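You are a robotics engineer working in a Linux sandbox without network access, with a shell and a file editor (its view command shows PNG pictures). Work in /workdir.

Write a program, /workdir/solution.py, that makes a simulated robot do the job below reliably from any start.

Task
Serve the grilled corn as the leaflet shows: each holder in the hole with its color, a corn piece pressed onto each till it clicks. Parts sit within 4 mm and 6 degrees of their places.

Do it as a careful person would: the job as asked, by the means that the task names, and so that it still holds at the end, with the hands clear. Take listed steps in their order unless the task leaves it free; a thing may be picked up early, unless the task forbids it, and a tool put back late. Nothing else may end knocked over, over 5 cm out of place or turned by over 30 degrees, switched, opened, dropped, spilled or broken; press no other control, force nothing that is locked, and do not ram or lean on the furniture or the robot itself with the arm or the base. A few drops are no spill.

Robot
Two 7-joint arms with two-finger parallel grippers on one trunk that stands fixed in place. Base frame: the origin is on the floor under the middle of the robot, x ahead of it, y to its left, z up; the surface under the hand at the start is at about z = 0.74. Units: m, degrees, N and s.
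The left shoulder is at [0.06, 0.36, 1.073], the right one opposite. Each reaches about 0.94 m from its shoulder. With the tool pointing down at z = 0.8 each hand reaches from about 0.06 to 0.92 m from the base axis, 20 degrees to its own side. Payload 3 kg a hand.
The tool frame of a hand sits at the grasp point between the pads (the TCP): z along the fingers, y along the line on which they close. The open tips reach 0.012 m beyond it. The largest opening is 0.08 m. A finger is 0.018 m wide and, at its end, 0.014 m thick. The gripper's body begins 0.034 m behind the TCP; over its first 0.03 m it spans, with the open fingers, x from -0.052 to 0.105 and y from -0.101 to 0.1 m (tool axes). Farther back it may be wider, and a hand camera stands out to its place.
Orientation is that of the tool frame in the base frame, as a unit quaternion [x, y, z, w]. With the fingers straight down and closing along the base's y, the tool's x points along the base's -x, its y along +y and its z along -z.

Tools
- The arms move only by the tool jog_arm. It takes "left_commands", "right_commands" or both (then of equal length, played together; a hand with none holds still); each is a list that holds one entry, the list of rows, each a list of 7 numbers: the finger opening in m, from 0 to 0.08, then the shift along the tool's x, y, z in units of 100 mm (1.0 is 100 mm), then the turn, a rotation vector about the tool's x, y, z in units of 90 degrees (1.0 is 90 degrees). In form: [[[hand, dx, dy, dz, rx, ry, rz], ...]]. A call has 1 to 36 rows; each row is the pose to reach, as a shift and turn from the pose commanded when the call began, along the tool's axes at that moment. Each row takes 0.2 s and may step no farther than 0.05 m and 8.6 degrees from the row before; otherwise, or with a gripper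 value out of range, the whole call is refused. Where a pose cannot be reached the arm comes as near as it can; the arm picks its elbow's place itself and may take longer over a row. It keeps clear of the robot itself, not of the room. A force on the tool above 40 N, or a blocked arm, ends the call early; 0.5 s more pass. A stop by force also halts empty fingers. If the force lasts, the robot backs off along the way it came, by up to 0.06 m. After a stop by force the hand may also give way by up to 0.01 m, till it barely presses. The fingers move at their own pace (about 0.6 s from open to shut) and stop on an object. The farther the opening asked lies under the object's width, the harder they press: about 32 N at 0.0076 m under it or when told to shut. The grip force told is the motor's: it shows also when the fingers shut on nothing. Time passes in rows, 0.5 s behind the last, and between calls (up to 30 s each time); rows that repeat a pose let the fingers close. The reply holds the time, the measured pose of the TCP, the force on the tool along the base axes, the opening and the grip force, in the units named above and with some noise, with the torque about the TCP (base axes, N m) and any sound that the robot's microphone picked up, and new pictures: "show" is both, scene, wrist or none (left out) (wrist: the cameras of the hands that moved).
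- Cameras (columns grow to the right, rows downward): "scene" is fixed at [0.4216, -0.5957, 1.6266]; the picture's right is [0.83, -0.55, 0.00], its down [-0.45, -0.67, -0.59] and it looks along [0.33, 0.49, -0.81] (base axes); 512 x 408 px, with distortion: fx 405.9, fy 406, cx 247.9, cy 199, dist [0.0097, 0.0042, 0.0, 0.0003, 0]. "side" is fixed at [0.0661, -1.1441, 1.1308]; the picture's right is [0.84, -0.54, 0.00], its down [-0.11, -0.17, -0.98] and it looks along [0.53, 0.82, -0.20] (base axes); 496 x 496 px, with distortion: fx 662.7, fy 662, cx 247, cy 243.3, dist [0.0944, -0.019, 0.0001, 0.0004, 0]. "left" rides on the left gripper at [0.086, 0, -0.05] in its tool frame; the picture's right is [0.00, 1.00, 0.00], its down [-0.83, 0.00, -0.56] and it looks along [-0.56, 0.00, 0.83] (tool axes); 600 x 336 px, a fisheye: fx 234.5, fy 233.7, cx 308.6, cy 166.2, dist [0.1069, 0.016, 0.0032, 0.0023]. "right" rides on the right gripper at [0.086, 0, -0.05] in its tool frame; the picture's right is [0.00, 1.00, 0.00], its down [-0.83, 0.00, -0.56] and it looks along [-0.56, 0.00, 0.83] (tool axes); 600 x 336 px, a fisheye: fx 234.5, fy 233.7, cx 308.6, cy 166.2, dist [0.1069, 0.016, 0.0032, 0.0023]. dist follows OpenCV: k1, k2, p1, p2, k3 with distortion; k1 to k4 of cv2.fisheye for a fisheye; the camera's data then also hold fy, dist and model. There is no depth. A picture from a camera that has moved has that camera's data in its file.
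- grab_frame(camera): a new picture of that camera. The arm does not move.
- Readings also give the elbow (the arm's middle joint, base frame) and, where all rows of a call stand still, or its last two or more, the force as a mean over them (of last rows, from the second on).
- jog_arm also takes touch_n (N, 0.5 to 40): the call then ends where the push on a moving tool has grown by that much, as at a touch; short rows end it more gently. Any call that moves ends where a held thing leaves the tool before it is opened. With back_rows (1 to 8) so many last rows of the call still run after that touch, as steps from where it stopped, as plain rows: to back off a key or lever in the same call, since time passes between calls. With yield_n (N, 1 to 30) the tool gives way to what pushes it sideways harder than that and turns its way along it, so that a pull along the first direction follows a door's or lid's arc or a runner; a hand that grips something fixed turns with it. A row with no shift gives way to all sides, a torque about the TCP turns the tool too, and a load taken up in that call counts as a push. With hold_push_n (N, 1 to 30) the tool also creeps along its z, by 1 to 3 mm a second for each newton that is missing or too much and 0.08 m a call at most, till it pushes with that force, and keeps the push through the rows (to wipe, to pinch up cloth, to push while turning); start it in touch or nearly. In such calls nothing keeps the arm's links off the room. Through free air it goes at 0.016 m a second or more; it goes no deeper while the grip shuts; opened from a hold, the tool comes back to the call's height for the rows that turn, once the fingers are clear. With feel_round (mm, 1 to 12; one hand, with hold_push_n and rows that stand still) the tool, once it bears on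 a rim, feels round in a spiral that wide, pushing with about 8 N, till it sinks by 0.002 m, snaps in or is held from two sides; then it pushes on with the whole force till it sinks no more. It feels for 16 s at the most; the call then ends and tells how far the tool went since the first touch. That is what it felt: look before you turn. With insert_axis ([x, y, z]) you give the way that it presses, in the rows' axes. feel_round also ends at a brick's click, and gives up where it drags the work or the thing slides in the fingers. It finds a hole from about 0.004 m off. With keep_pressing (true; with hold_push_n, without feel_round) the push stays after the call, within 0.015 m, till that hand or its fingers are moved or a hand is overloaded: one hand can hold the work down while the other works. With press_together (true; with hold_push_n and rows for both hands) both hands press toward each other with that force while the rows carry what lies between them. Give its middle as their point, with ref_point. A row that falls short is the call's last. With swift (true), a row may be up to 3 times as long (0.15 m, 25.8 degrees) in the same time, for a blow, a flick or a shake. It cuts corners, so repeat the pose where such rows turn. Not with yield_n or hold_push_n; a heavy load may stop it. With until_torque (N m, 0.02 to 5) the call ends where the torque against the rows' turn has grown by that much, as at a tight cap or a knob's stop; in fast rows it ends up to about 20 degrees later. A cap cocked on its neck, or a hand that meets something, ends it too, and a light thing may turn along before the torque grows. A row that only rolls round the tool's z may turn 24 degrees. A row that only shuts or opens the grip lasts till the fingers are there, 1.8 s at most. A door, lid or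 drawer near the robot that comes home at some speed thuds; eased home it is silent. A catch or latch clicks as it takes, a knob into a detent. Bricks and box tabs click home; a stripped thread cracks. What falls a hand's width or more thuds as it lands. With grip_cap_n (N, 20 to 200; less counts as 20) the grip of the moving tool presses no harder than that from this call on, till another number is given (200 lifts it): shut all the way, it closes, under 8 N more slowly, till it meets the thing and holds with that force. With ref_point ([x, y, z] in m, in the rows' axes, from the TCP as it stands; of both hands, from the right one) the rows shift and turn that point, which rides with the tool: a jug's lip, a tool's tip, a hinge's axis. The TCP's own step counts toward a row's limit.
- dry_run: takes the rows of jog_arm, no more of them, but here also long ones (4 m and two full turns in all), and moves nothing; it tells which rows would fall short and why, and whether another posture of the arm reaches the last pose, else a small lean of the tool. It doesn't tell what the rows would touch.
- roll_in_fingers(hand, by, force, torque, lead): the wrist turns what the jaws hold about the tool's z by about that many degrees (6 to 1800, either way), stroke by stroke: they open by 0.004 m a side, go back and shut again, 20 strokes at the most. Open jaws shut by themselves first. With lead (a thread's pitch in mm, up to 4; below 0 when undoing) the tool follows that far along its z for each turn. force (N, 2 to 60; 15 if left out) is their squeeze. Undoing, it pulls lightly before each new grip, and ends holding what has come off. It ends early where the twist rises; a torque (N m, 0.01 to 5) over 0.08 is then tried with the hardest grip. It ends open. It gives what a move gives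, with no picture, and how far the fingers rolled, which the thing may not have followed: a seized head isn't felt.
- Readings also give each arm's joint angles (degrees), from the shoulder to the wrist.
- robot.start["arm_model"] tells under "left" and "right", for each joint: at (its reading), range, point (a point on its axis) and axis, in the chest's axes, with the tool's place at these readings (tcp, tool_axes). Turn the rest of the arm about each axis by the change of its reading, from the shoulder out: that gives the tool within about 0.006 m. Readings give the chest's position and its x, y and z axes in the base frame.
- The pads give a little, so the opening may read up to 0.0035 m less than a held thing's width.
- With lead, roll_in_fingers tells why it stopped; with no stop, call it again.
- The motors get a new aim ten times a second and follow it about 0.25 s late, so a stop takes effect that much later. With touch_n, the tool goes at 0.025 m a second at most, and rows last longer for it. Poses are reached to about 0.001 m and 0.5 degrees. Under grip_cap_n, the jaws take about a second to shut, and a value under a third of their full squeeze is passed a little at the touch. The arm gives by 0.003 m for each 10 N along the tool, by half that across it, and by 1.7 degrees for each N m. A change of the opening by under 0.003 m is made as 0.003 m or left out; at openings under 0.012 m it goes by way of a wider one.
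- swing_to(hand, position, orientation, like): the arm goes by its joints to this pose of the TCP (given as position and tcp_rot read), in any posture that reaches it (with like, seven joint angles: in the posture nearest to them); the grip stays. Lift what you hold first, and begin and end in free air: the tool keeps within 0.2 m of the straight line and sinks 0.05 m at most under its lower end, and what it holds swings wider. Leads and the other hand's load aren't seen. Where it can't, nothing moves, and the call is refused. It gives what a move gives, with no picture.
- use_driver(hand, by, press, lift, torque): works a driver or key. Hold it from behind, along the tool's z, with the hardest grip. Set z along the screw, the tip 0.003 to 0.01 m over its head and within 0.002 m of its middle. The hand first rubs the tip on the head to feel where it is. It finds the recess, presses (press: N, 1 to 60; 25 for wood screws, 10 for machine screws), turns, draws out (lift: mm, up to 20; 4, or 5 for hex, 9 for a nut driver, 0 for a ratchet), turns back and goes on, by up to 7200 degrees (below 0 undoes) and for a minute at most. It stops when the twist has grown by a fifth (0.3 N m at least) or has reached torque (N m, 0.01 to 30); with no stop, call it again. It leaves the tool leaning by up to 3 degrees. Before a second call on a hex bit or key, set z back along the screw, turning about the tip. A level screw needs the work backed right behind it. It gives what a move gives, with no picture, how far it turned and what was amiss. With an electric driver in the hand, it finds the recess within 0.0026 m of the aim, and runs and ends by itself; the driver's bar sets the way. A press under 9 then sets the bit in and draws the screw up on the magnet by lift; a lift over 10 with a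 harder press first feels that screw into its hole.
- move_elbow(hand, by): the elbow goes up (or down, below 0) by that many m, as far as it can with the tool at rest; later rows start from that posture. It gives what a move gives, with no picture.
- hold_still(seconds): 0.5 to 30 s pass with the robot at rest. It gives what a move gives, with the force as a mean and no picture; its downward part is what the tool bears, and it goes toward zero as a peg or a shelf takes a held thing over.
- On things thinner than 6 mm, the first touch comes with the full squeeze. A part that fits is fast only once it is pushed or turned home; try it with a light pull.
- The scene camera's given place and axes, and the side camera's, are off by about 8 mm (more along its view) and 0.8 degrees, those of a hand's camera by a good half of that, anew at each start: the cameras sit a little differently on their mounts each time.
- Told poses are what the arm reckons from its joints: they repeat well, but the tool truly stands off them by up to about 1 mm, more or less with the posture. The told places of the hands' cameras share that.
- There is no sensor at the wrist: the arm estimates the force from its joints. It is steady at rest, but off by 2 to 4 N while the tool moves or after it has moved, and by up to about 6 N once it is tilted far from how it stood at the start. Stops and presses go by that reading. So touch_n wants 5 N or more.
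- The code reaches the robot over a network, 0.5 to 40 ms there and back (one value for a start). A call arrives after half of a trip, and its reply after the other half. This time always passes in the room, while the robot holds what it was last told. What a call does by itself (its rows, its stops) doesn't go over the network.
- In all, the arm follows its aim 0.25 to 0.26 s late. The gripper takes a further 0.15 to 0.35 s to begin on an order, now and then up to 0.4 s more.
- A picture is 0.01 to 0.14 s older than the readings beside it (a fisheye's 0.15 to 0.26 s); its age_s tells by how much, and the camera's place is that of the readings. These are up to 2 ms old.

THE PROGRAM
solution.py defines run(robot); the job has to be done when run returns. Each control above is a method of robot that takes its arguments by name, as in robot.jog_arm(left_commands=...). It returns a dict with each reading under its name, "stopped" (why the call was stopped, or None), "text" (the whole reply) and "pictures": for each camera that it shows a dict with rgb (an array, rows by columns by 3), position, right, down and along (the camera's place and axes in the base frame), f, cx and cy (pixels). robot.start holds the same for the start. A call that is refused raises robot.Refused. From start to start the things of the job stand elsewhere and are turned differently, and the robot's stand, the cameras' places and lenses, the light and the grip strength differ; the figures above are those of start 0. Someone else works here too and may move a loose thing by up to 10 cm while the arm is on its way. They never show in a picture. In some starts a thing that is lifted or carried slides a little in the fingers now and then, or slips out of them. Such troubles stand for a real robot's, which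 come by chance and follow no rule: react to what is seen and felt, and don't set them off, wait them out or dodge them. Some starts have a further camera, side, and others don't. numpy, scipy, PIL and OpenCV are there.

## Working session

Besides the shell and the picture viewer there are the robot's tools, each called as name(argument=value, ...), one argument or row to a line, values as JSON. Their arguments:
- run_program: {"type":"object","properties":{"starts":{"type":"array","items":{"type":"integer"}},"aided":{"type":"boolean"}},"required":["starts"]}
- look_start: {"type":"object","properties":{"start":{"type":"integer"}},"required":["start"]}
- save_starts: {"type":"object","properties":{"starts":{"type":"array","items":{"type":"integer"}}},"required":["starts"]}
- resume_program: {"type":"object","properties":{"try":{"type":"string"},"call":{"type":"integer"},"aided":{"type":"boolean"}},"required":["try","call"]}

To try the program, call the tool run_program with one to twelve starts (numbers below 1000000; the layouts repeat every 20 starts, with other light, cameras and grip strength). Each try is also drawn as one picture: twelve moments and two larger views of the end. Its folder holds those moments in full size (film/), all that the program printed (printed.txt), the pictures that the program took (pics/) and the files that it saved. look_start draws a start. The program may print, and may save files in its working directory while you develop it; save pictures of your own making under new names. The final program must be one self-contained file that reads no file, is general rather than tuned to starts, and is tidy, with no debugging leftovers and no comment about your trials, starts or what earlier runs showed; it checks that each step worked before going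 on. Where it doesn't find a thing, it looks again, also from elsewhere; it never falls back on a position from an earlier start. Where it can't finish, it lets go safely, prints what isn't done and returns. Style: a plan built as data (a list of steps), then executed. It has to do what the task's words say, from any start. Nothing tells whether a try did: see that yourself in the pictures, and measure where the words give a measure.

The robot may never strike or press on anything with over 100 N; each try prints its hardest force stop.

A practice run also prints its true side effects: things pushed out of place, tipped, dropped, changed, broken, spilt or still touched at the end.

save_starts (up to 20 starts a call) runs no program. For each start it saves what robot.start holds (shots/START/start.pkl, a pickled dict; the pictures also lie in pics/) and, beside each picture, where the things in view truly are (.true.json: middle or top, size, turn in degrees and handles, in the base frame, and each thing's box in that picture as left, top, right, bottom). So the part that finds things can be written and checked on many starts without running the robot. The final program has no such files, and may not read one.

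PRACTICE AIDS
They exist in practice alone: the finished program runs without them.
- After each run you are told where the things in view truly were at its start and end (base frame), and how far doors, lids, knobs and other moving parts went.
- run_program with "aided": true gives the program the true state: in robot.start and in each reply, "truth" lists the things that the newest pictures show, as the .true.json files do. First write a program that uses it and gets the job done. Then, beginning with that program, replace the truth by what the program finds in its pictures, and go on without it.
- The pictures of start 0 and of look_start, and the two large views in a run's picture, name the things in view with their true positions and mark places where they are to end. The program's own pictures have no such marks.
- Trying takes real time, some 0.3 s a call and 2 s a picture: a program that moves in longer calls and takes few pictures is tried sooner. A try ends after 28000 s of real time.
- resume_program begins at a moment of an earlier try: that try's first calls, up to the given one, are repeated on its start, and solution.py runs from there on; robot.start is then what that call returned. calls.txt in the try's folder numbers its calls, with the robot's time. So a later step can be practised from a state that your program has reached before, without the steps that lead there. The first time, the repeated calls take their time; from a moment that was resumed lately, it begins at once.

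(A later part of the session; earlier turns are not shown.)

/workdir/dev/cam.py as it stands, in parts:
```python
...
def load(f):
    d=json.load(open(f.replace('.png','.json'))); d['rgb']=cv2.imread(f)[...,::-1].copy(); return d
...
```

View /workdir/view/a.png

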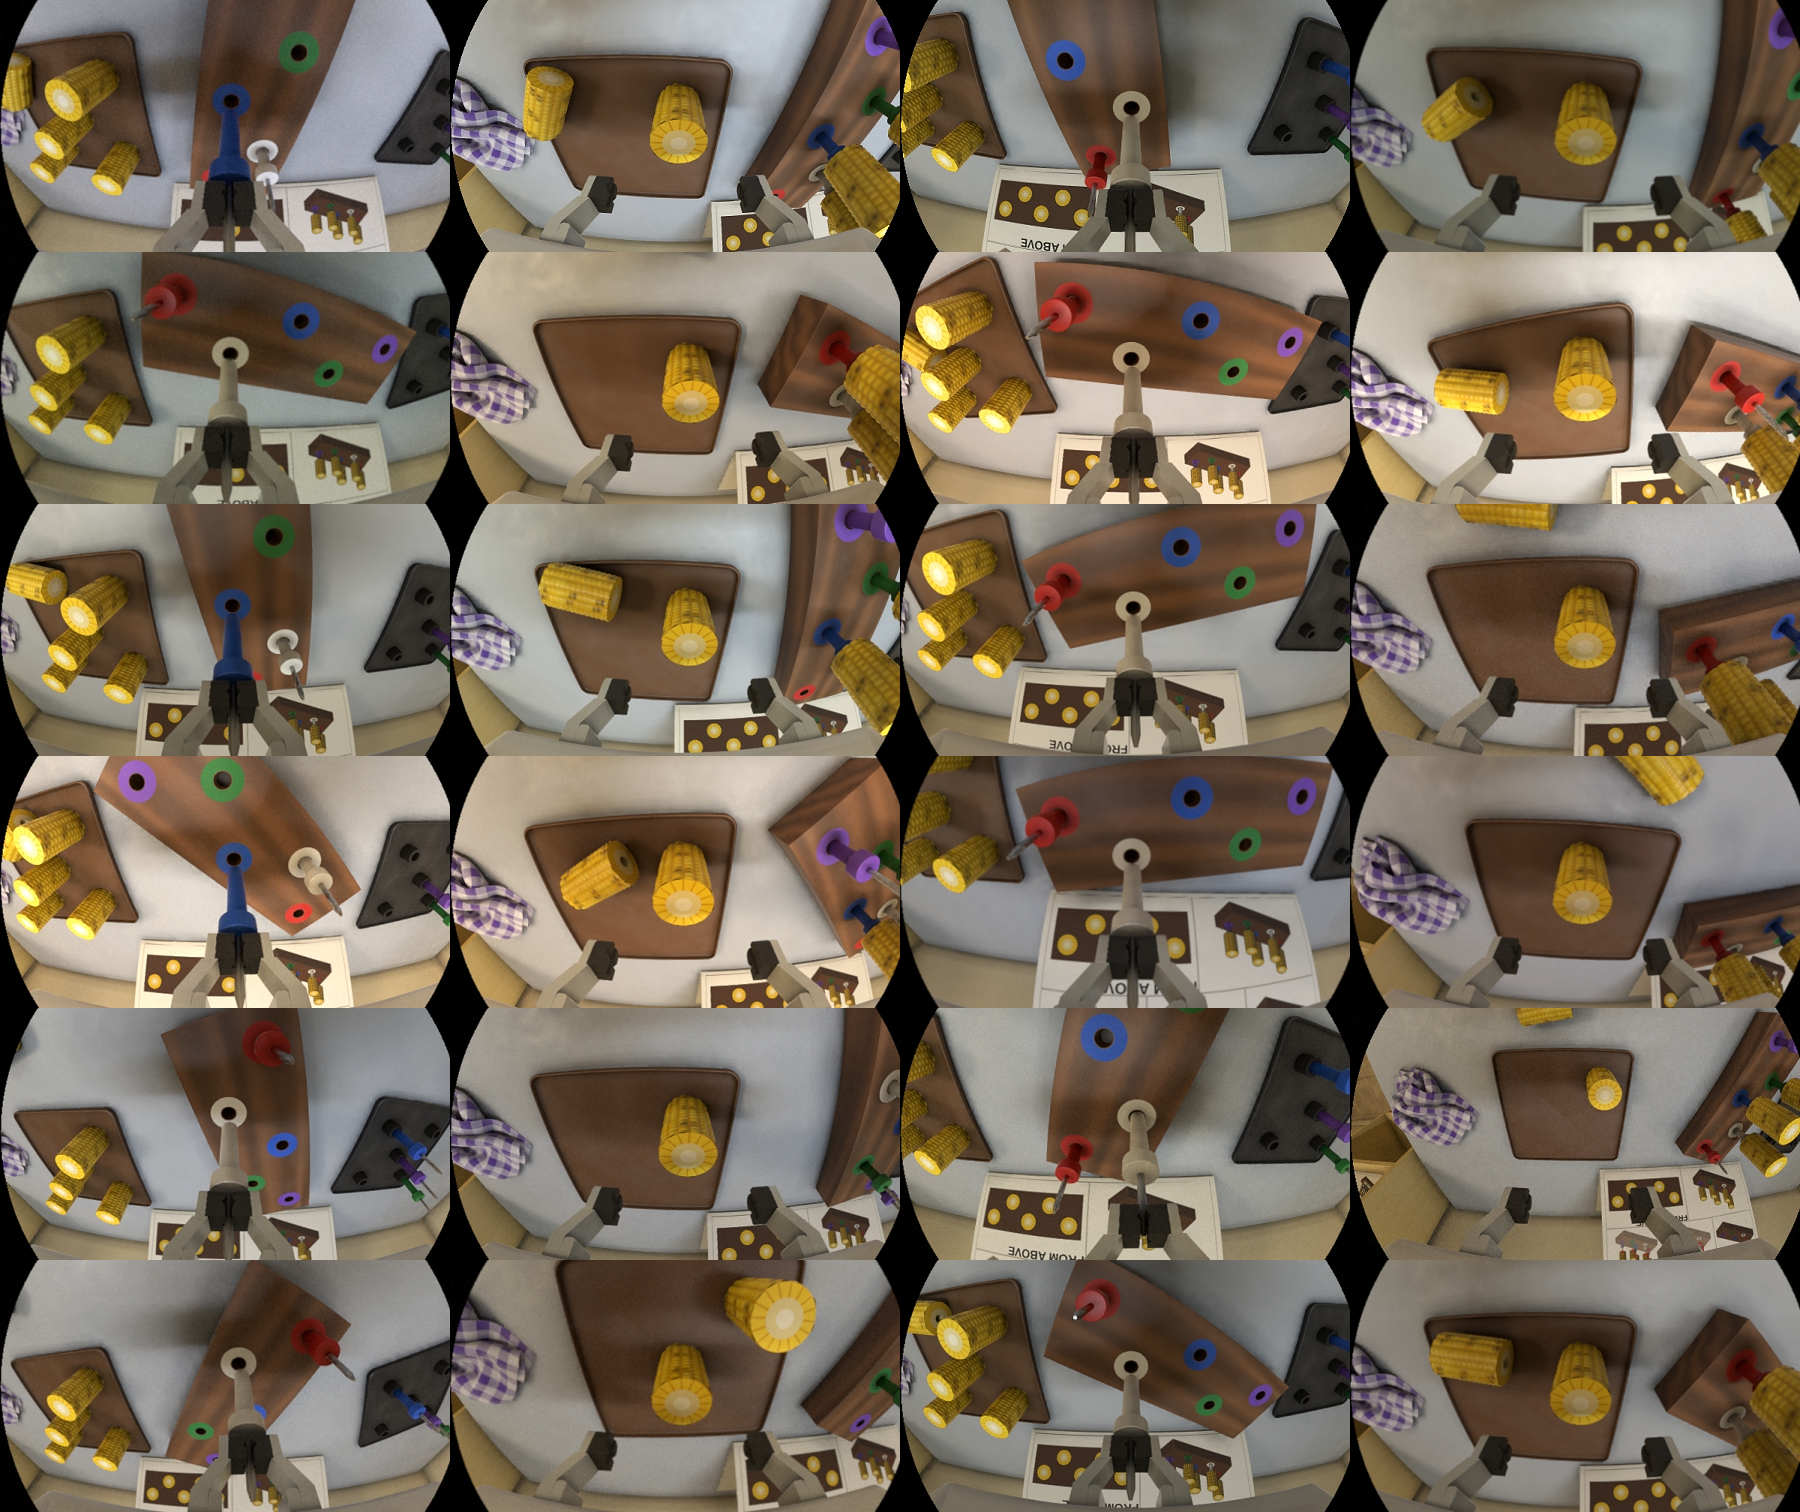

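```bash
cd /workdir; ls; ls dev runs; cat dev/base.py; cat dev/cam.py; cat dev/mont.py
```

```text
dev
pics
runs
shots
solution.py
start0
view
dev:
base.py
cam.py
m1.py
m2.py
m3.py
m4.py
mont.py
summ.py

runs:
002_start1
003_start0
004_start0
005_start0
006_start0
007_start21
007_start22
007_start23
007_start26
007_start27
007_start28
007_start29
007_start30
007_start31
007_start32
007_start34
007_start35
import numpy as np, cv2, pickle, time
from scipy.spatial.transform import Rotation as Rot
np.set_printoptions(suppress=True,precision=4,linewidth=200)
DOWN=np.diag([-1.,1,-1])
def rz(d): return Rot.from_euler('z',d,degrees=True).as_matrix()
def ry(d): return Rot.from_euler('y',d,degrees=True).as_matrix()
def rx(d): return Rot.from_euler('x',d,degrees=True).as_matrix()
def tool(yaw=0,pitch=0): return rz(yaw)@DOWN@ry(pitch)   # pitch>0: fingers lean to the camera side
class Arm:
    def __init__(s,robot,side):
        s.r=robot; s.side=side; s.take(robot.start); s.grip=round(s.width,3); s.cp=s.p.copy(); s.cR=s.R.copy(); s.err=(np.zeros(3),)*2
    def take(s,d):
        s.last=d; k=s.side
        if k+'_position' in d:
            s.p=np.array(d[k+'_position']); s.R=Rot.from_quat(d[k+'_tcp_rot']).as_matrix(); s.width=d[k+'_width']
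            s.F=np.array(d[k+'_wrist_force']); s.q=d[k+'_joint angles']
        return d
    def rows(s,p,R,step=0.04,ang=7.5,n=1):
        dp=s.cR.T@(np.array(p)-s.cp); rv=Rot.from_matrix(s.cR.T@R).as_rotvec(degrees=True)
        n=max(n,int(np.ceil(max(np.linalg.norm(dp)/step,np.linalg.norm(rv)/ang))))
        return [[s.grip,*(dp*10*i/n),*(rv/90*i/n)] for i in range(1,n+1)]
    def jog(s,rows,**k):
        d=s.take(s.r.jog_arm(**{s.side+'_commands':[[list(map(float,r)) for r in rows]]},**k))
        s.cp=s.cp+s.cR@np.array(rows[-1][1:4])/10; s.cR=s.cR@Rot.from_rotvec(np.array(rows[-1][4:])*90,degrees=True).as_matrix()
        s.err=(s.cp-s.p, Rot.from_matrix(s.cR@s.R.T).as_rotvec(degrees=True))
        if d['stopped'] or 'hold_push_n' in k or 'yield_n' in k: s.cp=s.p.copy(); s.cR=s.R.copy()
        return d
    def go(s,p,R=None,grip=None,step=0.04,ang=7.5,n=1,hold=0,**k):
        if grip is not None: s.grip=grip
        if R is None: R=s.cR
        rows=s.rows(p,R,step,ang,n); rows+= [rows[-1]]*hold
        while len(rows)>36:
            s.jog(rows[:30]); rows=s.rows(p,R,step,ang)
        return s.jog(rows,**k)
    def fingers(s,w,**k):
        s.grip=w; return s.jog([[w,0,0,0,0,0,0]]*2,**k)
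    def pic(s):
        d=s.r.grab_frame(camera=s.side); return d
    def say(s,t=''):
        d=s.last
        ex=[l for l in d['text'].split('\n') if not l.startswith(('left','right','chest','time'))]
        print(t,'t',d['time'],'p',s.p,'err',np.round(s.err[0]*1000,1),np.round(s.err[1],2),'F',s.F,'T',d[s.side+'_torque'],'w',s.width,d[s.side+'_grasp_force'],'stop',(d['stopped'] or '')[:60],[e for e in ex if not e.startswith('stopped')])
def truth(d,name):
    return [(t['centre'],t.get('yaw'),t.get('tilt')) for t in d['truth'] if name in t['name']]
import numpy as np,cv2,json
def load(f):
    d=json.load(open(f.replace('.png','.json'))); d['rgb']=cv2.imread(f)[...,::-1].copy(); return d
def project(c,P):
    A=np.array([c['right'],c['down'],c['along']]); q=(np.asarray(P)-c['position'])@A.T
    k=c['dist']
    if c['model']=='fisheye':
        r=np.hypot(q[...,0],q[...,1])+1e-12; t=np.arctan2(r,q[...,2]); t2=t*t
        s=t*(1+t2*(k[0]+t2*(k[1]+t2*(k[2]+t2*k[3]))))/r; x,y=q[...,0]*s,q[...,1]*s
    else:
        a,b=q[...,0]/q[...,2],q[...,1]/q[...,2]; r2=a*a+b*b; s=1+r2*(k[0]+r2*(k[1]+r2*k[4]))
        x=a*s+2*k[2]*a*b+k[3]*(r2+2*a*a); y=b*s+k[2]*(r2+2*b*b)+2*k[3]*a*b
    return np.stack([x*c['f']+c['cx'],y*c['fy']+c['cy']],-1)
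def plane(c,o,u,v,w,h,res):
    a=np.arange(-w/2,w/2,res); b=np.arange(-h/2,h/2,res)
    P=np.array(o)+a[None,:,None]*np.array(u)+b[:,None,None]*np.array(v)
    uv=project(c,P).astype(np.float32)
    return cv2.remap(c['rgb'],uv[...,0],uv[...,1],cv2.INTER_CUBIC)
def grid(im,res,step=0.01):
    im=im.copy(); h,w=im.shape[:2]; n=step/res
    for i in range(-50,50):
        x=int(round(w/2+i*n)); y=int(round(h/2+i*n))
        col=np.array([255,255,0] if i==0 else [0,255,255])
        if 0<=x<w: im[:,x]=im[:,x]*.6+col*.4
        if 0<=y<h: im[y]=im[y]*.6+col*.4
    return im
import sys,cv2,numpy as np
def mont(ims,out,cols=2,scale=1):
    ims=[cv2.imread(i) if isinstance(i,str) else i for i in ims]
    ims=[cv2.resize(i,None,fx=scale,fy=scale,interpolation=cv2.INTER_CUBIC) for i in ims]
    h=max(i.shape[0] for i in ims); w=max(i.shape[1] for i in ims)
    rows=-(-len(ims)//cols); M=np.zeros((rows*h,cols*w,3),np.uint8)
    for k,i in enumerate(ims): M[k//cols*h:k//cols*h+i.shape[0],k%cols*w:k%cols*w+i.shape[1]]=i
    cv2.imwrite(out,M)
if __name__=='__main__':
    mont(sys.argv[3:],'/workdir/view/a.png',int(sys.argv[1]),float(sys.argv[2]))
```

```bash
cd /workdir; cat solution.py; ls runs/007_start21 runs/007_start21/pics; cat shots/0/pics/*right*.true.json | head -c 2500
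```

```text
import numpy as np, cv2, pickle, time
from scipy.spatial.transform import Rotation as Rot
np.set_printoptions(suppress=True,precision=4,linewidth=200)
DOWN=np.diag([-1.,1,-1])
def rz(d): return Rot.from_euler('z',d,degrees=True).as_matrix()
def ry(d): return Rot.from_euler('y',d,degrees=True).as_matrix()
def rx(d): return Rot.from_euler('x',d,degrees=True).as_matrix()
def tool(yaw=0,pitch=0): return rz(yaw)@DOWN@ry(pitch)   # pitch>0: fingers lean to the camera side
class Arm:
    def __init__(s,robot,side):
        s.r=robot; s.side=side; s.take(robot.start); s.grip=round(s.width,3); s.cp=s.p.copy(); s.cR=s.R.copy(); s.err=(np.zeros(3),)*2
    def take(s,d):
        s.last=d; k=s.side
        if k+'_position' in d:
            s.p=np.array(d[k+'_position']); s.R=Rot.from_quat(d[k+'_tcp_rot']).as_matrix(); s.width=d[k+'_width']
            s.F=np.array(d[k+'_wrist_force']); s.q=d[k+'_joint angles']
        return d
    def rows(s,p,R,step=0.04,ang=7.5,n=1):
        dp=s.cR.T@(np.array(p)-s.cp); rv=Rot.from_matrix(s.cR.T@R).as_rotvec(degrees=True)
        n=max(n,int(np.ceil(max(np.linalg.norm(dp)/step,np.linalg.norm(rv)/ang))))
        return [[s.grip,*(dp*10*i/n),*(rv/90*i/n)] for i in range(1,n+1)]
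    def jog(s,rows,**k):
        d=s.take(s.r.jog_arm(**{s.side+'_commands':[[list(map(float,r)) for r in rows]]},**k))
        s.cp=s.cp+s.cR@np.array(rows[-1][1:4])/10; s.cR=s.cR@Rot.from_rotvec(np.array(rows[-1][4:])*90,degrees=True).as_matrix()
        s.err=(s.cp-s.p, Rot.from_matrix(s.cR@s.R.T).as_rotvec(degrees=True))
        if d['stopped'] or 'hold_push_n' in k or 'yield_n' in k: s.cp=s.p.copy(); s.cR=s.R.copy()
        return d
    def go(s,p,R=None,grip=None,step=0.04,ang=7.5,n=1,hold=0,**k):
        if grip is not None: s.grip=grip
        if R is None: R=s.cR
        rows=s.rows(p,R,step,ang,n); rows+= [rows[-1]]*hold
        while len(rows)>36:
            s.jog(rows[:30]); rows=s.rows(p,R,step,ang)
        return s.jog(rows,**k)
    def fingers(s,w,**k):
        s.grip=w; return s.jog([[w,0,0,0,0,0,0]]*2,**k)
    def pic(s):
        d=s.r.grab_frame(camera=s.side); return d
    def say(s,t=''):
        d=s.last
        ex=[l for l in d['text'].split('\n') if not l.startswith(('left','right','chest','time'))]
        print(t,'t',d['time'],'p',s.p,'err',np.round(s.err[0]*1000,1),np.round(s.err[1],2),'F',s.F,'T',d[s.side+'_torque'],'w',s.width,d[s.side+'_grasp_force'],'stop',(d['stopped'] or '')[:60],[e for e in ex if not e.startswith('stopped')])
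def truth(d,name):
    return [(t['centre'],t.get('yaw'),t.get('tilt')) for t in d['truth'] if name in t['name']]
RING={'red':(-.12,.025),'white':(-.06,-.025),'blue':(0,.025),'green':(.06,-.025),'purple':(.12,.025)}
W={}
def upd(d,tag=''):
    for t in d.get('truth',[]):
        n=t['name']; c=np.array(t['centre'])
        if 'piece' in n: continue
        if n in W and np.linalg.norm(W[n][0]-c)>.004 and n!=HELD[0]: print('MOVED',tag,n,W[n],c,t.get('yaw'),t.get('tilt'))
        W[n]=(c,t.get('yaw'),t.get('tilt'))
    cs=[(np.array(t['centre']),t['yaw'],t['tilt']) for t in d.get('truth',[]) if 'piece' in t['name']]
    return cs
HELD=[None]
def hole(c):
    p,y,_=W['corn stand']; h=p+rz(y)@[*RING[c],0]; h[2]=0; return h
def run(robot):
    L=Arm(robot,'left'); Rr=Arm(robot,'right')
    upd(robot.start)
    Rr.go([.45,-.45,1.05],tool(0)); L.go([.6,.3,1.0],tool(0)); upd(L.pic())
    done=[]
    for col in RING:
        n=col+' corn holder'
        if np.hypot(*(hole(col)[:2]-[.06,.36]))>.795: print('far',col); continue
        for k in range(3):
            h=W[n][0]*[1,1,0]
            L.go(h+[0,0,.9],tool(0),grip=0.03); upd(L.pic(),'above '+col)
            if np.linalg.norm(W[n][0]*[1,1,0]-h)<.002: break
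        d=L.go(h+[0,0,.832],step=0.02); upd(d,'down')
        d=L.fingers(0.0); upd(d,'shut'); HELD[0]=n
        def rel(d,t):
            upd(d,t); print(col,t,d['time'],'rel',(W[n][0]-L.p)*1000,W[n][2],L.width,d['stopped'],[l for l in d['text'].split('\n') if 'heard' in l])
        rel(L.go(h+[0,0,.97]),'lift'); rel(L.go(hole(col)+[0,0,.97]),'carry'); rel(L.go(hole(col)+[0,0,.90]),'hover'); upd(L.pic())
        if L.width<.002: 
            print('LOST',W[n]); robot.grab_frame(camera='scene'); L.go(L.p+[0,0,.08]); continue
        off=(W[n][0]-L.p)*[1,1,0]
        L.go(hole(col)-off+[0,0,.885])
        d=L.go(hole(col)-off+[0,0,.835],step=.005,touch_n=7); rel(d,'ins %.4f'%L.p[2])
        if W[n][0][2]>.82:
            d=L.jog([[0,0,0,0,0,0,0]]*3,hold_push_n=8,feel_round=6); rel(d,'feel %.4f'%L.p[2])
        L.fingers(0.03); upd(L.go(L.p*[1,1,0]+[0,0,.97],tool(0))); HELD[0]=None
        print(col,'end',W[n])
        if W[n][0][2]<.815 and W[n][2]<5: done.append(col)
    L.go([.5,.45,1.05])
    Rr.go([.6,-.35,1.0]); cs=upd(Rr.pic())
    for col in done:
        if np.hypot(*(hole(col)[:2]-[.06,-.36]))>.795: print('far',col); continue
        up=[c for c in cs if c[2]<10 and c[0][2]<.79]
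        if not up: break
        c=up[0][0]
        for k in range(3):
            Rr.go(c*[1,1,0]+[0,0,.88],tool(0),grip=0.08); cs2=upd(Rr.pic(),'above corn')
            c2=min([x for x in cs2 if x[2]<10 and x[0][2]<.79],key=lambda x:np.linalg.norm(x[0]-c))[0]
            if np.linalg.norm(c2-c)<.003: break
            print('MOVED corn',cs,cs2); c=c2
        h=c*[1,1,0]
        Rr.go(h+[0,0,.796],step=.02); Rr.fingers(0)
        def rel(d,t):
            x=min(upd(d,t),key=lambda x:np.linalg.norm(x[0]-Rr.p)); print('corn',col,t,d['time'],'rel',(x[0]-Rr.p)*1000,x[2],Rr.width,d['stopped'],[l for l in d['text'].split('\n') if 'heard' in l]); return x
        rel(Rr.go(h+[0,0,.99]),'lift'); rel(Rr.go(hole(col)+[0,0,.99]),'carry'); x=rel(Rr.go(hole(col)+[0,0,.95]),'hover'); upd(Rr.pic())
        if Rr.width<.02:
            print('LOST'); robot.grab_frame(camera='scene'); cs=upd(Rr.go([.6,-.35,1.0])); continue
        off=(x[0]-Rr.p)*[1,1,0]
        Rr.go(hole(col)-off+[0,0,.935])
        rel(Rr.go(hole(col)-off+[0,0,.876],step=.005,touch_n=7),'touch')
        rel(Rr.jog([[0,0,0,0,0,0,0]]*8,hold_push_n=22),'push %.4f'%Rr.p[2])
        Rr.fingers(.065); Rr.go(Rr.p*[1,1,0]+[0,0,1.0],tool(0))
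        Rr.go([.6,-.35,1.0]); cs=upd(Rr.pic())
runs/007_start21:
calls.txt
film
film.png
pics
printed.txt
solution.py

runs/007_start21/pics:
000_left.json
000_left.png
000_right.json
000_right.png
000_scene.json
000_scene.png
000_side.json
000_side.png
003_left.json
003_left.png
006_left.json
006_left.png
013_left.json
013_left.png
020_left.json
020_left.png
028_left.json
028_left.png
035_left.json
035_left.png
043_left.json
043_left.png
050_left.json
050_left.png
058_left.json
058_left.png
067_right.json
067_right.png
069_right.json
069_right.png
077_right.json
077_right.png
086_right.json
086_right.png
088_right.json
088_right.png
095_right.json
095_right.png
104_right.json
104_right.png
107_right.json
107_right.png
114_right.json
114_right.png
122_right.json
122_right.png
125_right.json
125_right.png
131_right.json
131_right.png
140_right.json
140_right.png
{"time_s": 0.0, "things": [{"name": "corn stand", "centre": [0.703, -0.05, 0.763], "size": [0.31, 0.12, 0.047], "yaw": 55.0, "tilt": 0, "foot_top_z": [0.74, 0.787], "box": [319, 137, 458, 245]}, {"name": "red corn holder", "centre": [0.649, 0.356, 0.801], "size": [0.024, 0.024, 0.114], "yaw": -88.0, "tilt": 0, "foot_top_z": [0.744, 0.858], "box": [540, 173, 573, 204]}, {"name": "white corn holder", "centre": [0.774, 0.241, 0.801], "size": [0.024, 0.024, 0.114], "yaw": -88.0, "tilt": 0, "foot_top_z": [0.744, 0.858], "box": [484, 211, 512, 246]}, {"name": "blue corn holder", "centre": [0.654, 0.236, 0.801], "size": [0.024, 0.024, 0.114], "yaw": -88.0, "tilt": 0, "foot_top_z": [0.744, 0.858], "box": [505, 176, 536, 209]}, {"name": "green corn holder", "centre": [0.768, 0.361, 0.801], "size": [0.024, 0.024, 0.114], "yaw": -88.0, "tilt": 0, "foot_top_z": [0.744, 0.858], "box": [518, 208, 547, 241]}, {"name": "purple corn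 holder", "centre": [0.711, 0.298, 0.801], "size": [0.024, 0.024, 0.114], "yaw": -88.0, "tilt": 0, "foot_top_z": [0.744, 0.858], "box": [513, 194, 543, 227]}, {"name": "grilled corn piece", "centre": [0.784, -0.324, 0.78], "size": [0.048, 0.048, 0.072], "yaw": 90.0, "tilt": 0, "foot_top_z": [0.744, 0.816], "box": [256, 212, 283, 249]}, {"name": "grilled corn piece", "centre": [0.784, -0.456, 0.78], "size": [0.048, 0.048, 0.072], "yaw": 90.0, "tilt": 0, "foot_top_z": [0.744, 0.816], "box": [199, 210, 227, 243]}, {"name": "grilled corn piece", "centre": [0.718, -0.39, 0.78], "size": [0.048, 0.048, 0.072], "yaw": 90.0, "tilt": 0, "foot_top_z": [0.744, 0.816], "box": [220, 190, 250, 230]}, {"name": "grilled corn piece", "centre": [0.652, -0.324, 0.78], "size": [0.048, 0.048, 0.072], "yaw": 90.0, "tilt": 0, "foot_top_z": [0.744, 0.816], "box": [246, 165, 278, 208]}, {"name": "grilled corn piece", "centre": [0.523, -0.376, 0.764], "size": [0.048, 0.048, 0.072], "yaw": 70.0, "tilt": 90, "foot_top_z": [0.74, 0.788], "box": [201, 102, 251, 141]}, {"name": "black prep tray", "centre": [0.711, 0.298, 0.752], "size": [0.22, 0.22, 0.024], "yaw": -88.0, "tilt": 0, "foot_top_z": [0.74, 0.764], "box": [464, 153, 560, 226]}]}
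```

View /workdir/start0/pics/000_scene.png

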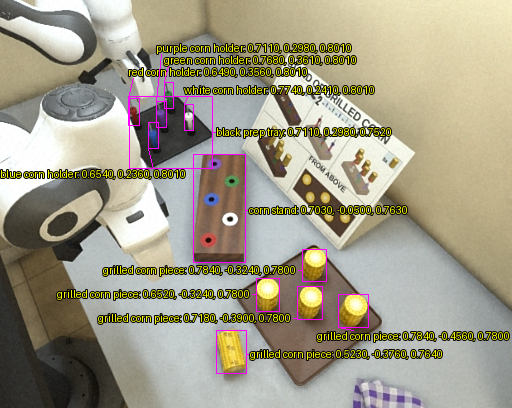

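```bash
cd /workdir; cat > dev/lay.py <<'E'
import json,glob,numpy as np
def things(s):
    T={}
    for f in glob.glob(f'shots/{s}/pics/*.true.json'):
        for t in json.load(open(f))['things']: T[(t['name'],tuple(t['centre']))]=t
    return list(T.values())
if __name__=='__main__':
  RING={'red':(-.12,.025),'white':(-.06,-.025),'blue':(0,.025),'green':(.06,-.025),'purple':(.12,.025)}
  for s in range(20):
    T=things(s); st=[t for t in T if t['name']=='corn stand'][0]; a=np.radians(st['yaw']); R=np.array([[np.cos(a),-np.sin(a)],[np.sin(a),np.cos(a)]])
    H=[np.array(st['centre'][:2])+R@v for v in RING.values()]
    print(s,'stand',st['centre'][:2],st['yaw'],'L',[round(float(np.hypot(*(h-[.06,.36]))),2) for h in H],'R',[round(float(np.hypot(*(h-[.06,-.36]))),2) for h in H])
    print('    lying',[(t['centre'],t['yaw']) for t in T if 'piece' in t['name'] and t['tilt']>10],[(t['name'],t['centre'][:2],t['yaw']) for t in T if 'piece' not in t['name'] and 'holder' not in t['name'] and 'stand' not in t['name']])
E
python3 dev/lay.py; python3 dev/mont.py 2 1 runs/007_start21/pics/{000_left,000_right,003_left,006_left,013_left,067_right,069_right,077_right}.png
```

```text
0 stand [0.703, -0.05] 55.0 L [0.74, 0.79, 0.74, 0.79, 0.75] R [0.6, 0.68, 0.7, 0.78, 0.81]
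    lying [([0.523, -0.376, 0.764], 70.0)] [('black prep tray', [0.711, 0.298], -88.0)]
1 stand [0.631, 0.002] 169.0 L [0.8, 0.72, 0.68, 0.61, 0.57] R [0.75, 0.74, 0.66, 0.65, 0.58]Traceback (most recent call last):
  File "/workdir/dev/lay.py", line 13, in <module>
    print('    lying',[(t['centre'],t['yaw']) for t in T if 'piece' in t['name'] and t['tilt']>10],[(t['name'],t['centre'][:2],t['yaw']) for t in T if 'piece' not in t['name'] and 'holder' not in t['name'] and 'stand' not in t['name']])
                                                                                                                               ~^^^^^^^
KeyError: 'yaw'
```

View /workdir/view/a.png

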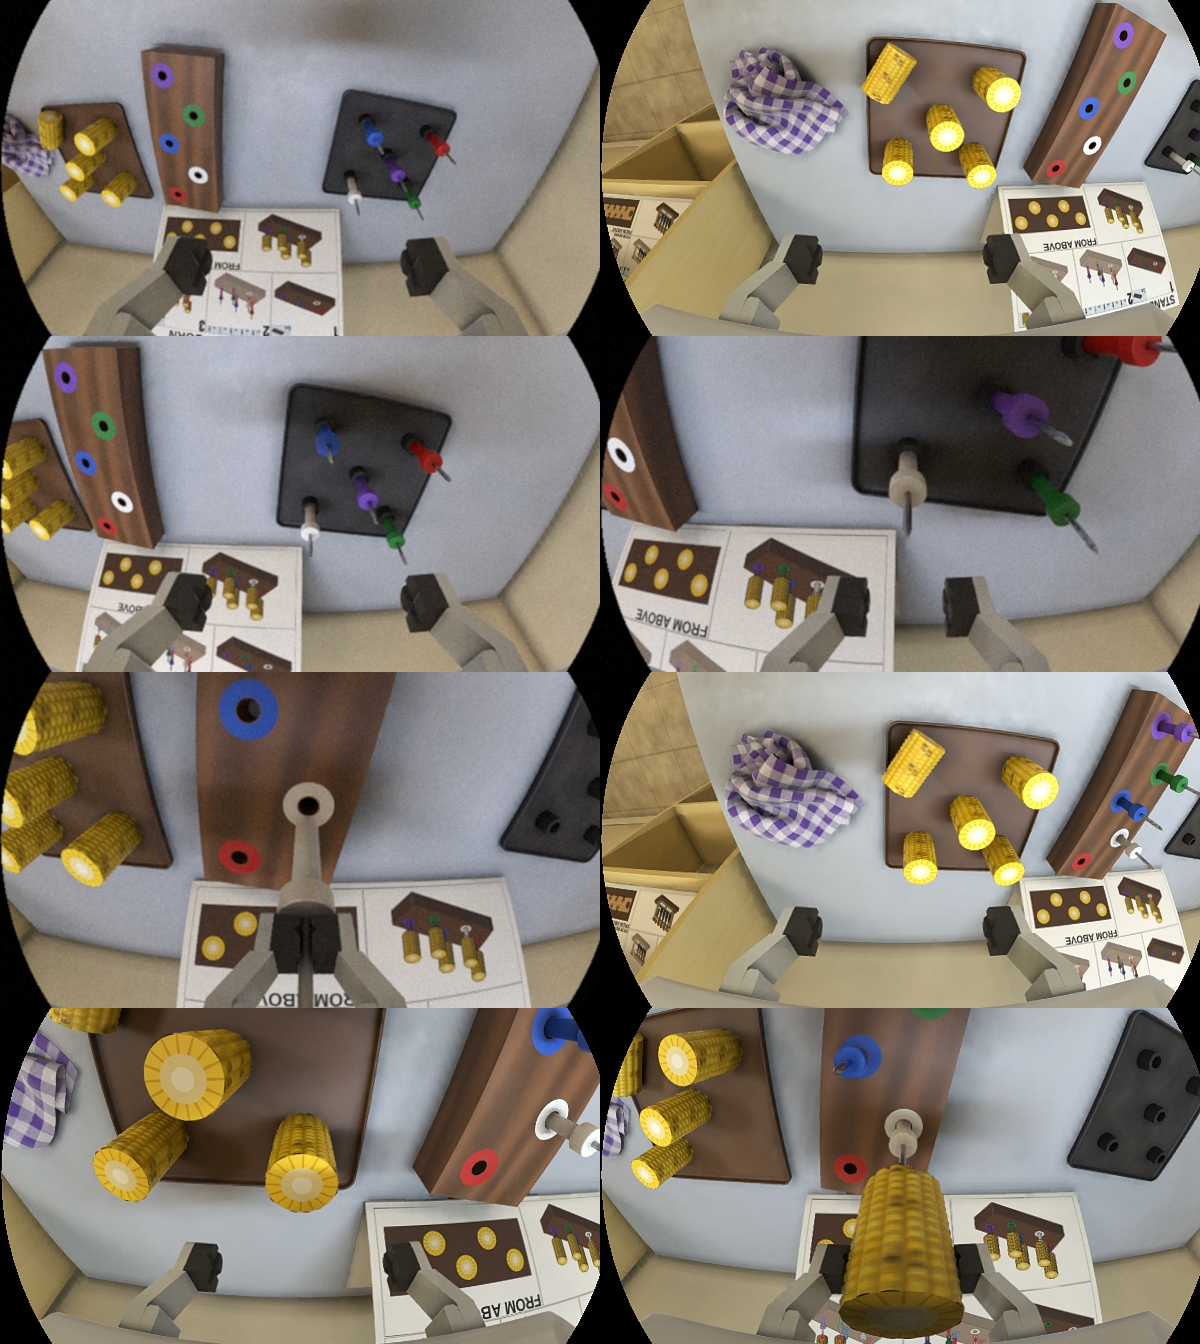

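```bash
cd /workdir; sed -i "s/\[(t\['name'\],t\['centre'\]\[:2\],t\['yaw'\]) for t in T if 'piece' not/[(t['name'],t['centre'][:2],t.get('yaw')) for t in T if 'piece' not/" dev/lay.py; python3 dev/lay.py; python3 -c "
import pickle
d=pickle.load(open('shots/0/start.pkl','rb'))
print(d.keys()); print(d['arm_model'])
"
```

```text
0 stand [0.703, -0.05] 55.0 L [0.74, 0.79, 0.74, 0.79, 0.75] R [0.6, 0.68, 0.7, 0.78, 0.81]
    lying [([0.523, -0.376, 0.764], 70.0)] [('black prep tray', [0.711, 0.298], -88.0)]
1 stand [0.631, 0.002] 169.0 L [0.8, 0.72, 0.68, 0.61, 0.57] R [0.75, 0.74, 0.66, 0.65, 0.58]
    lying [([0.593, -0.34, 0.768], 145.0)] [('brown prep tray', [0.669, -0.259], -93.0), ('black prep tray', [0.672, 0.372], -98.0), ('napkin', [0.626, -0.534], None), ('corn leaflet', [0.913, 0.08], -90.0)]
2 stand [0.619, -0.008] -169.0 L [0.78, 0.7, 0.69, 0.61, 0.61] R [0.77, 0.73, 0.65, 0.62, 0.54]
    lying [([0.608, -0.374, 0.768], -60.0)] [('brown prep tray', [0.666, -0.302], -96.0)]
3 stand [0.623, 0.031] 77.0 L [0.68, 0.7, 0.63, 0.66, 0.6] R [0.58, 0.66, 0.67, 0.75, 0.76]
    lying [([0.459, -0.244, 0.764], 163.0)] [('brown prep tray', [0.677, -0.294], -92.0), ('black prep tray', [0.641, 0.357], -76.0), ('napkin', [0.626, -0.584], None)]
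4 stand [0.681, -0.203] 15.0 L [0.76, 0.83, 0.82, 0.89, 0.89] R [0.52, 0.58, 0.64, 0.7, 0.76]
    lying [([0.522, -0.505, 0.764], 55.0)] [('brown prep tray', [0.718, -0.44], -90.0), ('black prep tray', [0.713, 0.224], -79.0)]
5 stand [0.7, 0.026] 144.0 L [0.84, 0.79, 0.72, 0.67, 0.6] R [0.78, 0.8, 0.72, 0.75, 0.69]
    lying [([0.719, -0.348, 0.768], 78.0)] [('brown prep tray', [0.762, -0.272], -86.0), ('napkin', [0.726, -0.584], None), ('black prep tray', [0.764, 0.343], -102.0)]
6 stand [0.61, -0.005] 83.0 L [0.7, 0.71, 0.64, 0.66, 0.59] R [0.56, 0.64, 0.64, 0.71, 0.72]
    lying [([0.613, -0.4, 0.768], 54.0)] [('brown prep tray', [0.647, -0.323], -82.0), ('black prep tray', [0.644, 0.293], -85.0)]
7 stand [0.606, -0.098] -168.0 L [0.81, 0.73, 0.73, 0.66, 0.67] R [0.72, 0.67, 0.6, 0.55, 0.48]
    lying [([0.574, -0.396, 0.768], 72.0)] [('brown prep tray', [0.668, -0.354], -93.0)]
8 stand [0.622, -0.022] 106.0 L [0.76, 0.74, 0.66, 0.65, 0.57] R [0.61, 0.67, 0.63, 0.7, 0.67]
    lying [([0.493, -0.335, 0.764], -100.0)] [('black prep tray', [0.663, 0.31], -94.0), ('brown prep tray', [0.668, -0.34], -90.0), ('corn leaflet', [0.908, -0.079], -91.0)]
9 stand [0.649, -0.123] -133.0 L [0.8, 0.74, 0.79, 0.74, 0.79] R [0.75, 0.68, 0.65, 0.57, 0.54]
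    lying [([0.623, -0.46, 0.768], -59.0)] [('brown prep tray', [0.693, -0.432], -89.0)]
10 stand [0.698, 0.021] 98.0 L [0.78, 0.78, 0.7, 0.71, 0.64] R [0.68, 0.75, 0.72, 0.79, 0.78]
    lying [([0.482, -0.233, 0.764], 139.0)] [('black prep tray', [0.669, 0.376], -85.0), ('brown prep tray', [0.666, -0.307], -93.0)]
11 stand [0.65, -0.009] 16.0 L [0.6, 0.68, 0.68, 0.76, 0.76] R [0.58, 0.62, 0.69, 0.74, 0.81]
    lying [([0.489, -0.387, 0.764], 95.0)] [('brown prep tray', [0.725, -0.338], -92.0), ('black prep tray', [0.703, 0.274], -93.0), ('napkin', [0.676, -0.634], None)]
12 stand [0.611, -0.024] 161.0 L [0.79, 0.72, 0.68, 0.61, 0.57] R [0.71, 0.7, 0.63, 0.63, 0.55]
    lying [([0.476, -0.399, 0.764], -173.0)] [('brown prep tray', [0.66, -0.383], -91.0), ('black prep tray', [0.678, 0.25], -93.0)]
13 stand [0.668, -0.016] -176.0 L [0.83, 0.75, 0.73, 0.65, 0.64] R [0.8, 0.76, 0.69, 0.66, 0.58]
    lying [([0.534, -0.383, 0.764], -9.0)] [('black prep tray', [0.716, 0.288], -85.0), ('brown prep tray', [0.727, -0.382], -90.0)]
14 stand [0.626, -0.024] -26.0 L [0.56, 0.63, 0.68, 0.75, 0.8] R [0.62, 0.61, 0.68, 0.67, 0.75]
    lying [([0.45, -0.394, 0.764], -108.0)] [('black prep tray', [0.653, 0.329], -68.0), ('brown prep tray', [0.674, -0.321], -88.0), ('corn leaflet', [0.912, -0.027], -90.0)]
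15 stand [0.657, -0.001] 62.0 L [0.69, 0.73, 0.67, 0.72, 0.68] R [0.58, 0.66, 0.68, 0.76, 0.79]
    lying [([0.573, -0.366, 0.768], -99.0)] [('black prep tray', [0.655, 0.308], -82.0), ('brown prep tray', [0.662, -0.326], -93.0)]
16 stand [0.599, -0.009] -2.0 L [0.54, 0.62, 0.64, 0.72, 0.75] R [0.57, 0.58, 0.66, 0.68, 0.76]
    lying [([0.548, -0.387, 0.768], -70.0)] [('brown prep tray', [0.642, -0.332], -98.0), ('black prep tray', [0.666, 0.285], -76.0), ('napkin', [0.626, -0.634], None), ('corn leaflet', [0.913, -0.02], -90.0)]
17 stand [0.696, -0.066] 87.0 L [0.81, 0.82, 0.74, 0.76, 0.69] R [0.63, 0.7, 0.68, 0.75, 0.74]
    lying [([0.557, -0.34, 0.764], 114.0)] [('black prep tray', [0.727, 0.28], -85.0), ('brown prep tray', [0.72, -0.4], -91.0)]
18 stand [0.673, 0.02] 37.0 L [0.64, 0.7, 0.68, 0.75, 0.74] R [0.6, 0.66, 0.72, 0.78, 0.84]
    lying [([0.642, -0.301, 0.768], -100.0)] [('brown prep tray', [0.709, -0.266], -85.0), ('black prep tray', [0.706, 0.384], -66.0), ('napkin', [0.676, -0.584], None)]
19 stand [0.62, 0.061] -169.0 L [0.75, 0.67, 0.65, 0.57, 0.57] R [0.8, 0.77, 0.69, 0.66, 0.58]
    lying [([0.56, -0.268, 0.768], 57.0)] [('black prep tray', [0.653, 0.412], -80.0), ('brown prep tray', [0.648, -0.234], -103.0)]
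dict_keys(['stopped', 'text', 'time', 'left_position', 'left_tcp_rot', 'left_wrist_force', 'left_torque', 'left_width', 'left_grasp_force', 'left_joint angles', 'left_elbow', 'right_position', 'right_tcp_rot', 'right_wrist_force', 'right_torque', 'right_width', 'right_grasp_force', 'right_joint angles', 'right_elbow', 'chest position', 'chest axes', 'pictures', 'arm_model'])
{'left': {'at': [8.43, 11.52, 6.13, 114.92, -1.52, 53.52, 15.32], 'range': [[-164.0, 164.0], [-99.0, 99.0], [-164.0, 164.0], [6.0, 174.0], [-164.0, 164.0], [-33.0, 179.0], [-209.0, 119.0]], 'point': [[0.06, 0.36, 0.0], [0.06, 0.36, 0.0], [0.1224, 0.3508, 0.3096], [0.2007, 0.3303, 0.2932], [0.5466, 0.2377, 0.132], [0.5466, 0.2377, 0.132], [0.6317, 0.2143, 0.0251]], 'axis': [[0.0, 0.0, -1.0], [0.1466, 0.9892, 0.0], [-0.1976, 0.0293, -0.9798], [0.2492, 0.9682, -0.0213], [-0.7766, 0.213, 0.593], [0.2645, 0.9644, 0.0001], [-0.0019, 0.0004, 1.0]], 'slides': [False, False, False, False, False, False, False], 'tcp': [0.6319, 0.2143, -0.0749], 'tool_axes': [[-1.0, 0.0004, -0.0019], [0.0004, 1.0, -0.0004], [0.0019, -0.0004, -1.0]]}, 'right': {'at': [10.54, -22.7, 6.93, 141.33, 3.05, 61.24, 15.45], 'range': [[-164.0, 164.0], [-99.0, 99.0], [-164.0, 164.0], [6.0, 174.0], [-164.0, 164.0], [-33.0, 179.0], [-209.0, 119.0]], 'point': [[0.06, -0.36, 0.0], [0.06, -0.36, 0.0], [-0.0599, -0.3823, 0.2915], [0.0126, -0.3587, 0.3231], [0.3741, -0.2541, 0.2107], [0.3741, -0.2541, 0.2107], [0.4589, -0.2306, 0.1037]], 'axis': [[0.0, 0.0, 1.0], [-0.1829, 0.9831, 0.0], [-0.3794, -0.0706, 0.9225], [-0.291, 0.9556, -0.0466], [0.845, 0.2339, -0.4809], [-0.2667, 0.9638, 0.0], [0.0002, 0.0001, -1.0]], 'slides': [False, False, False, False, False, False, False], 'tcp': [0.4589, -0.2306, 0.0037], 'tool_axes': [[-1.0, -0.0003, -0.0002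], [-0.0003, 1.0, 0.0001], [0.0002, 0.0001, -1.0]]}}
```

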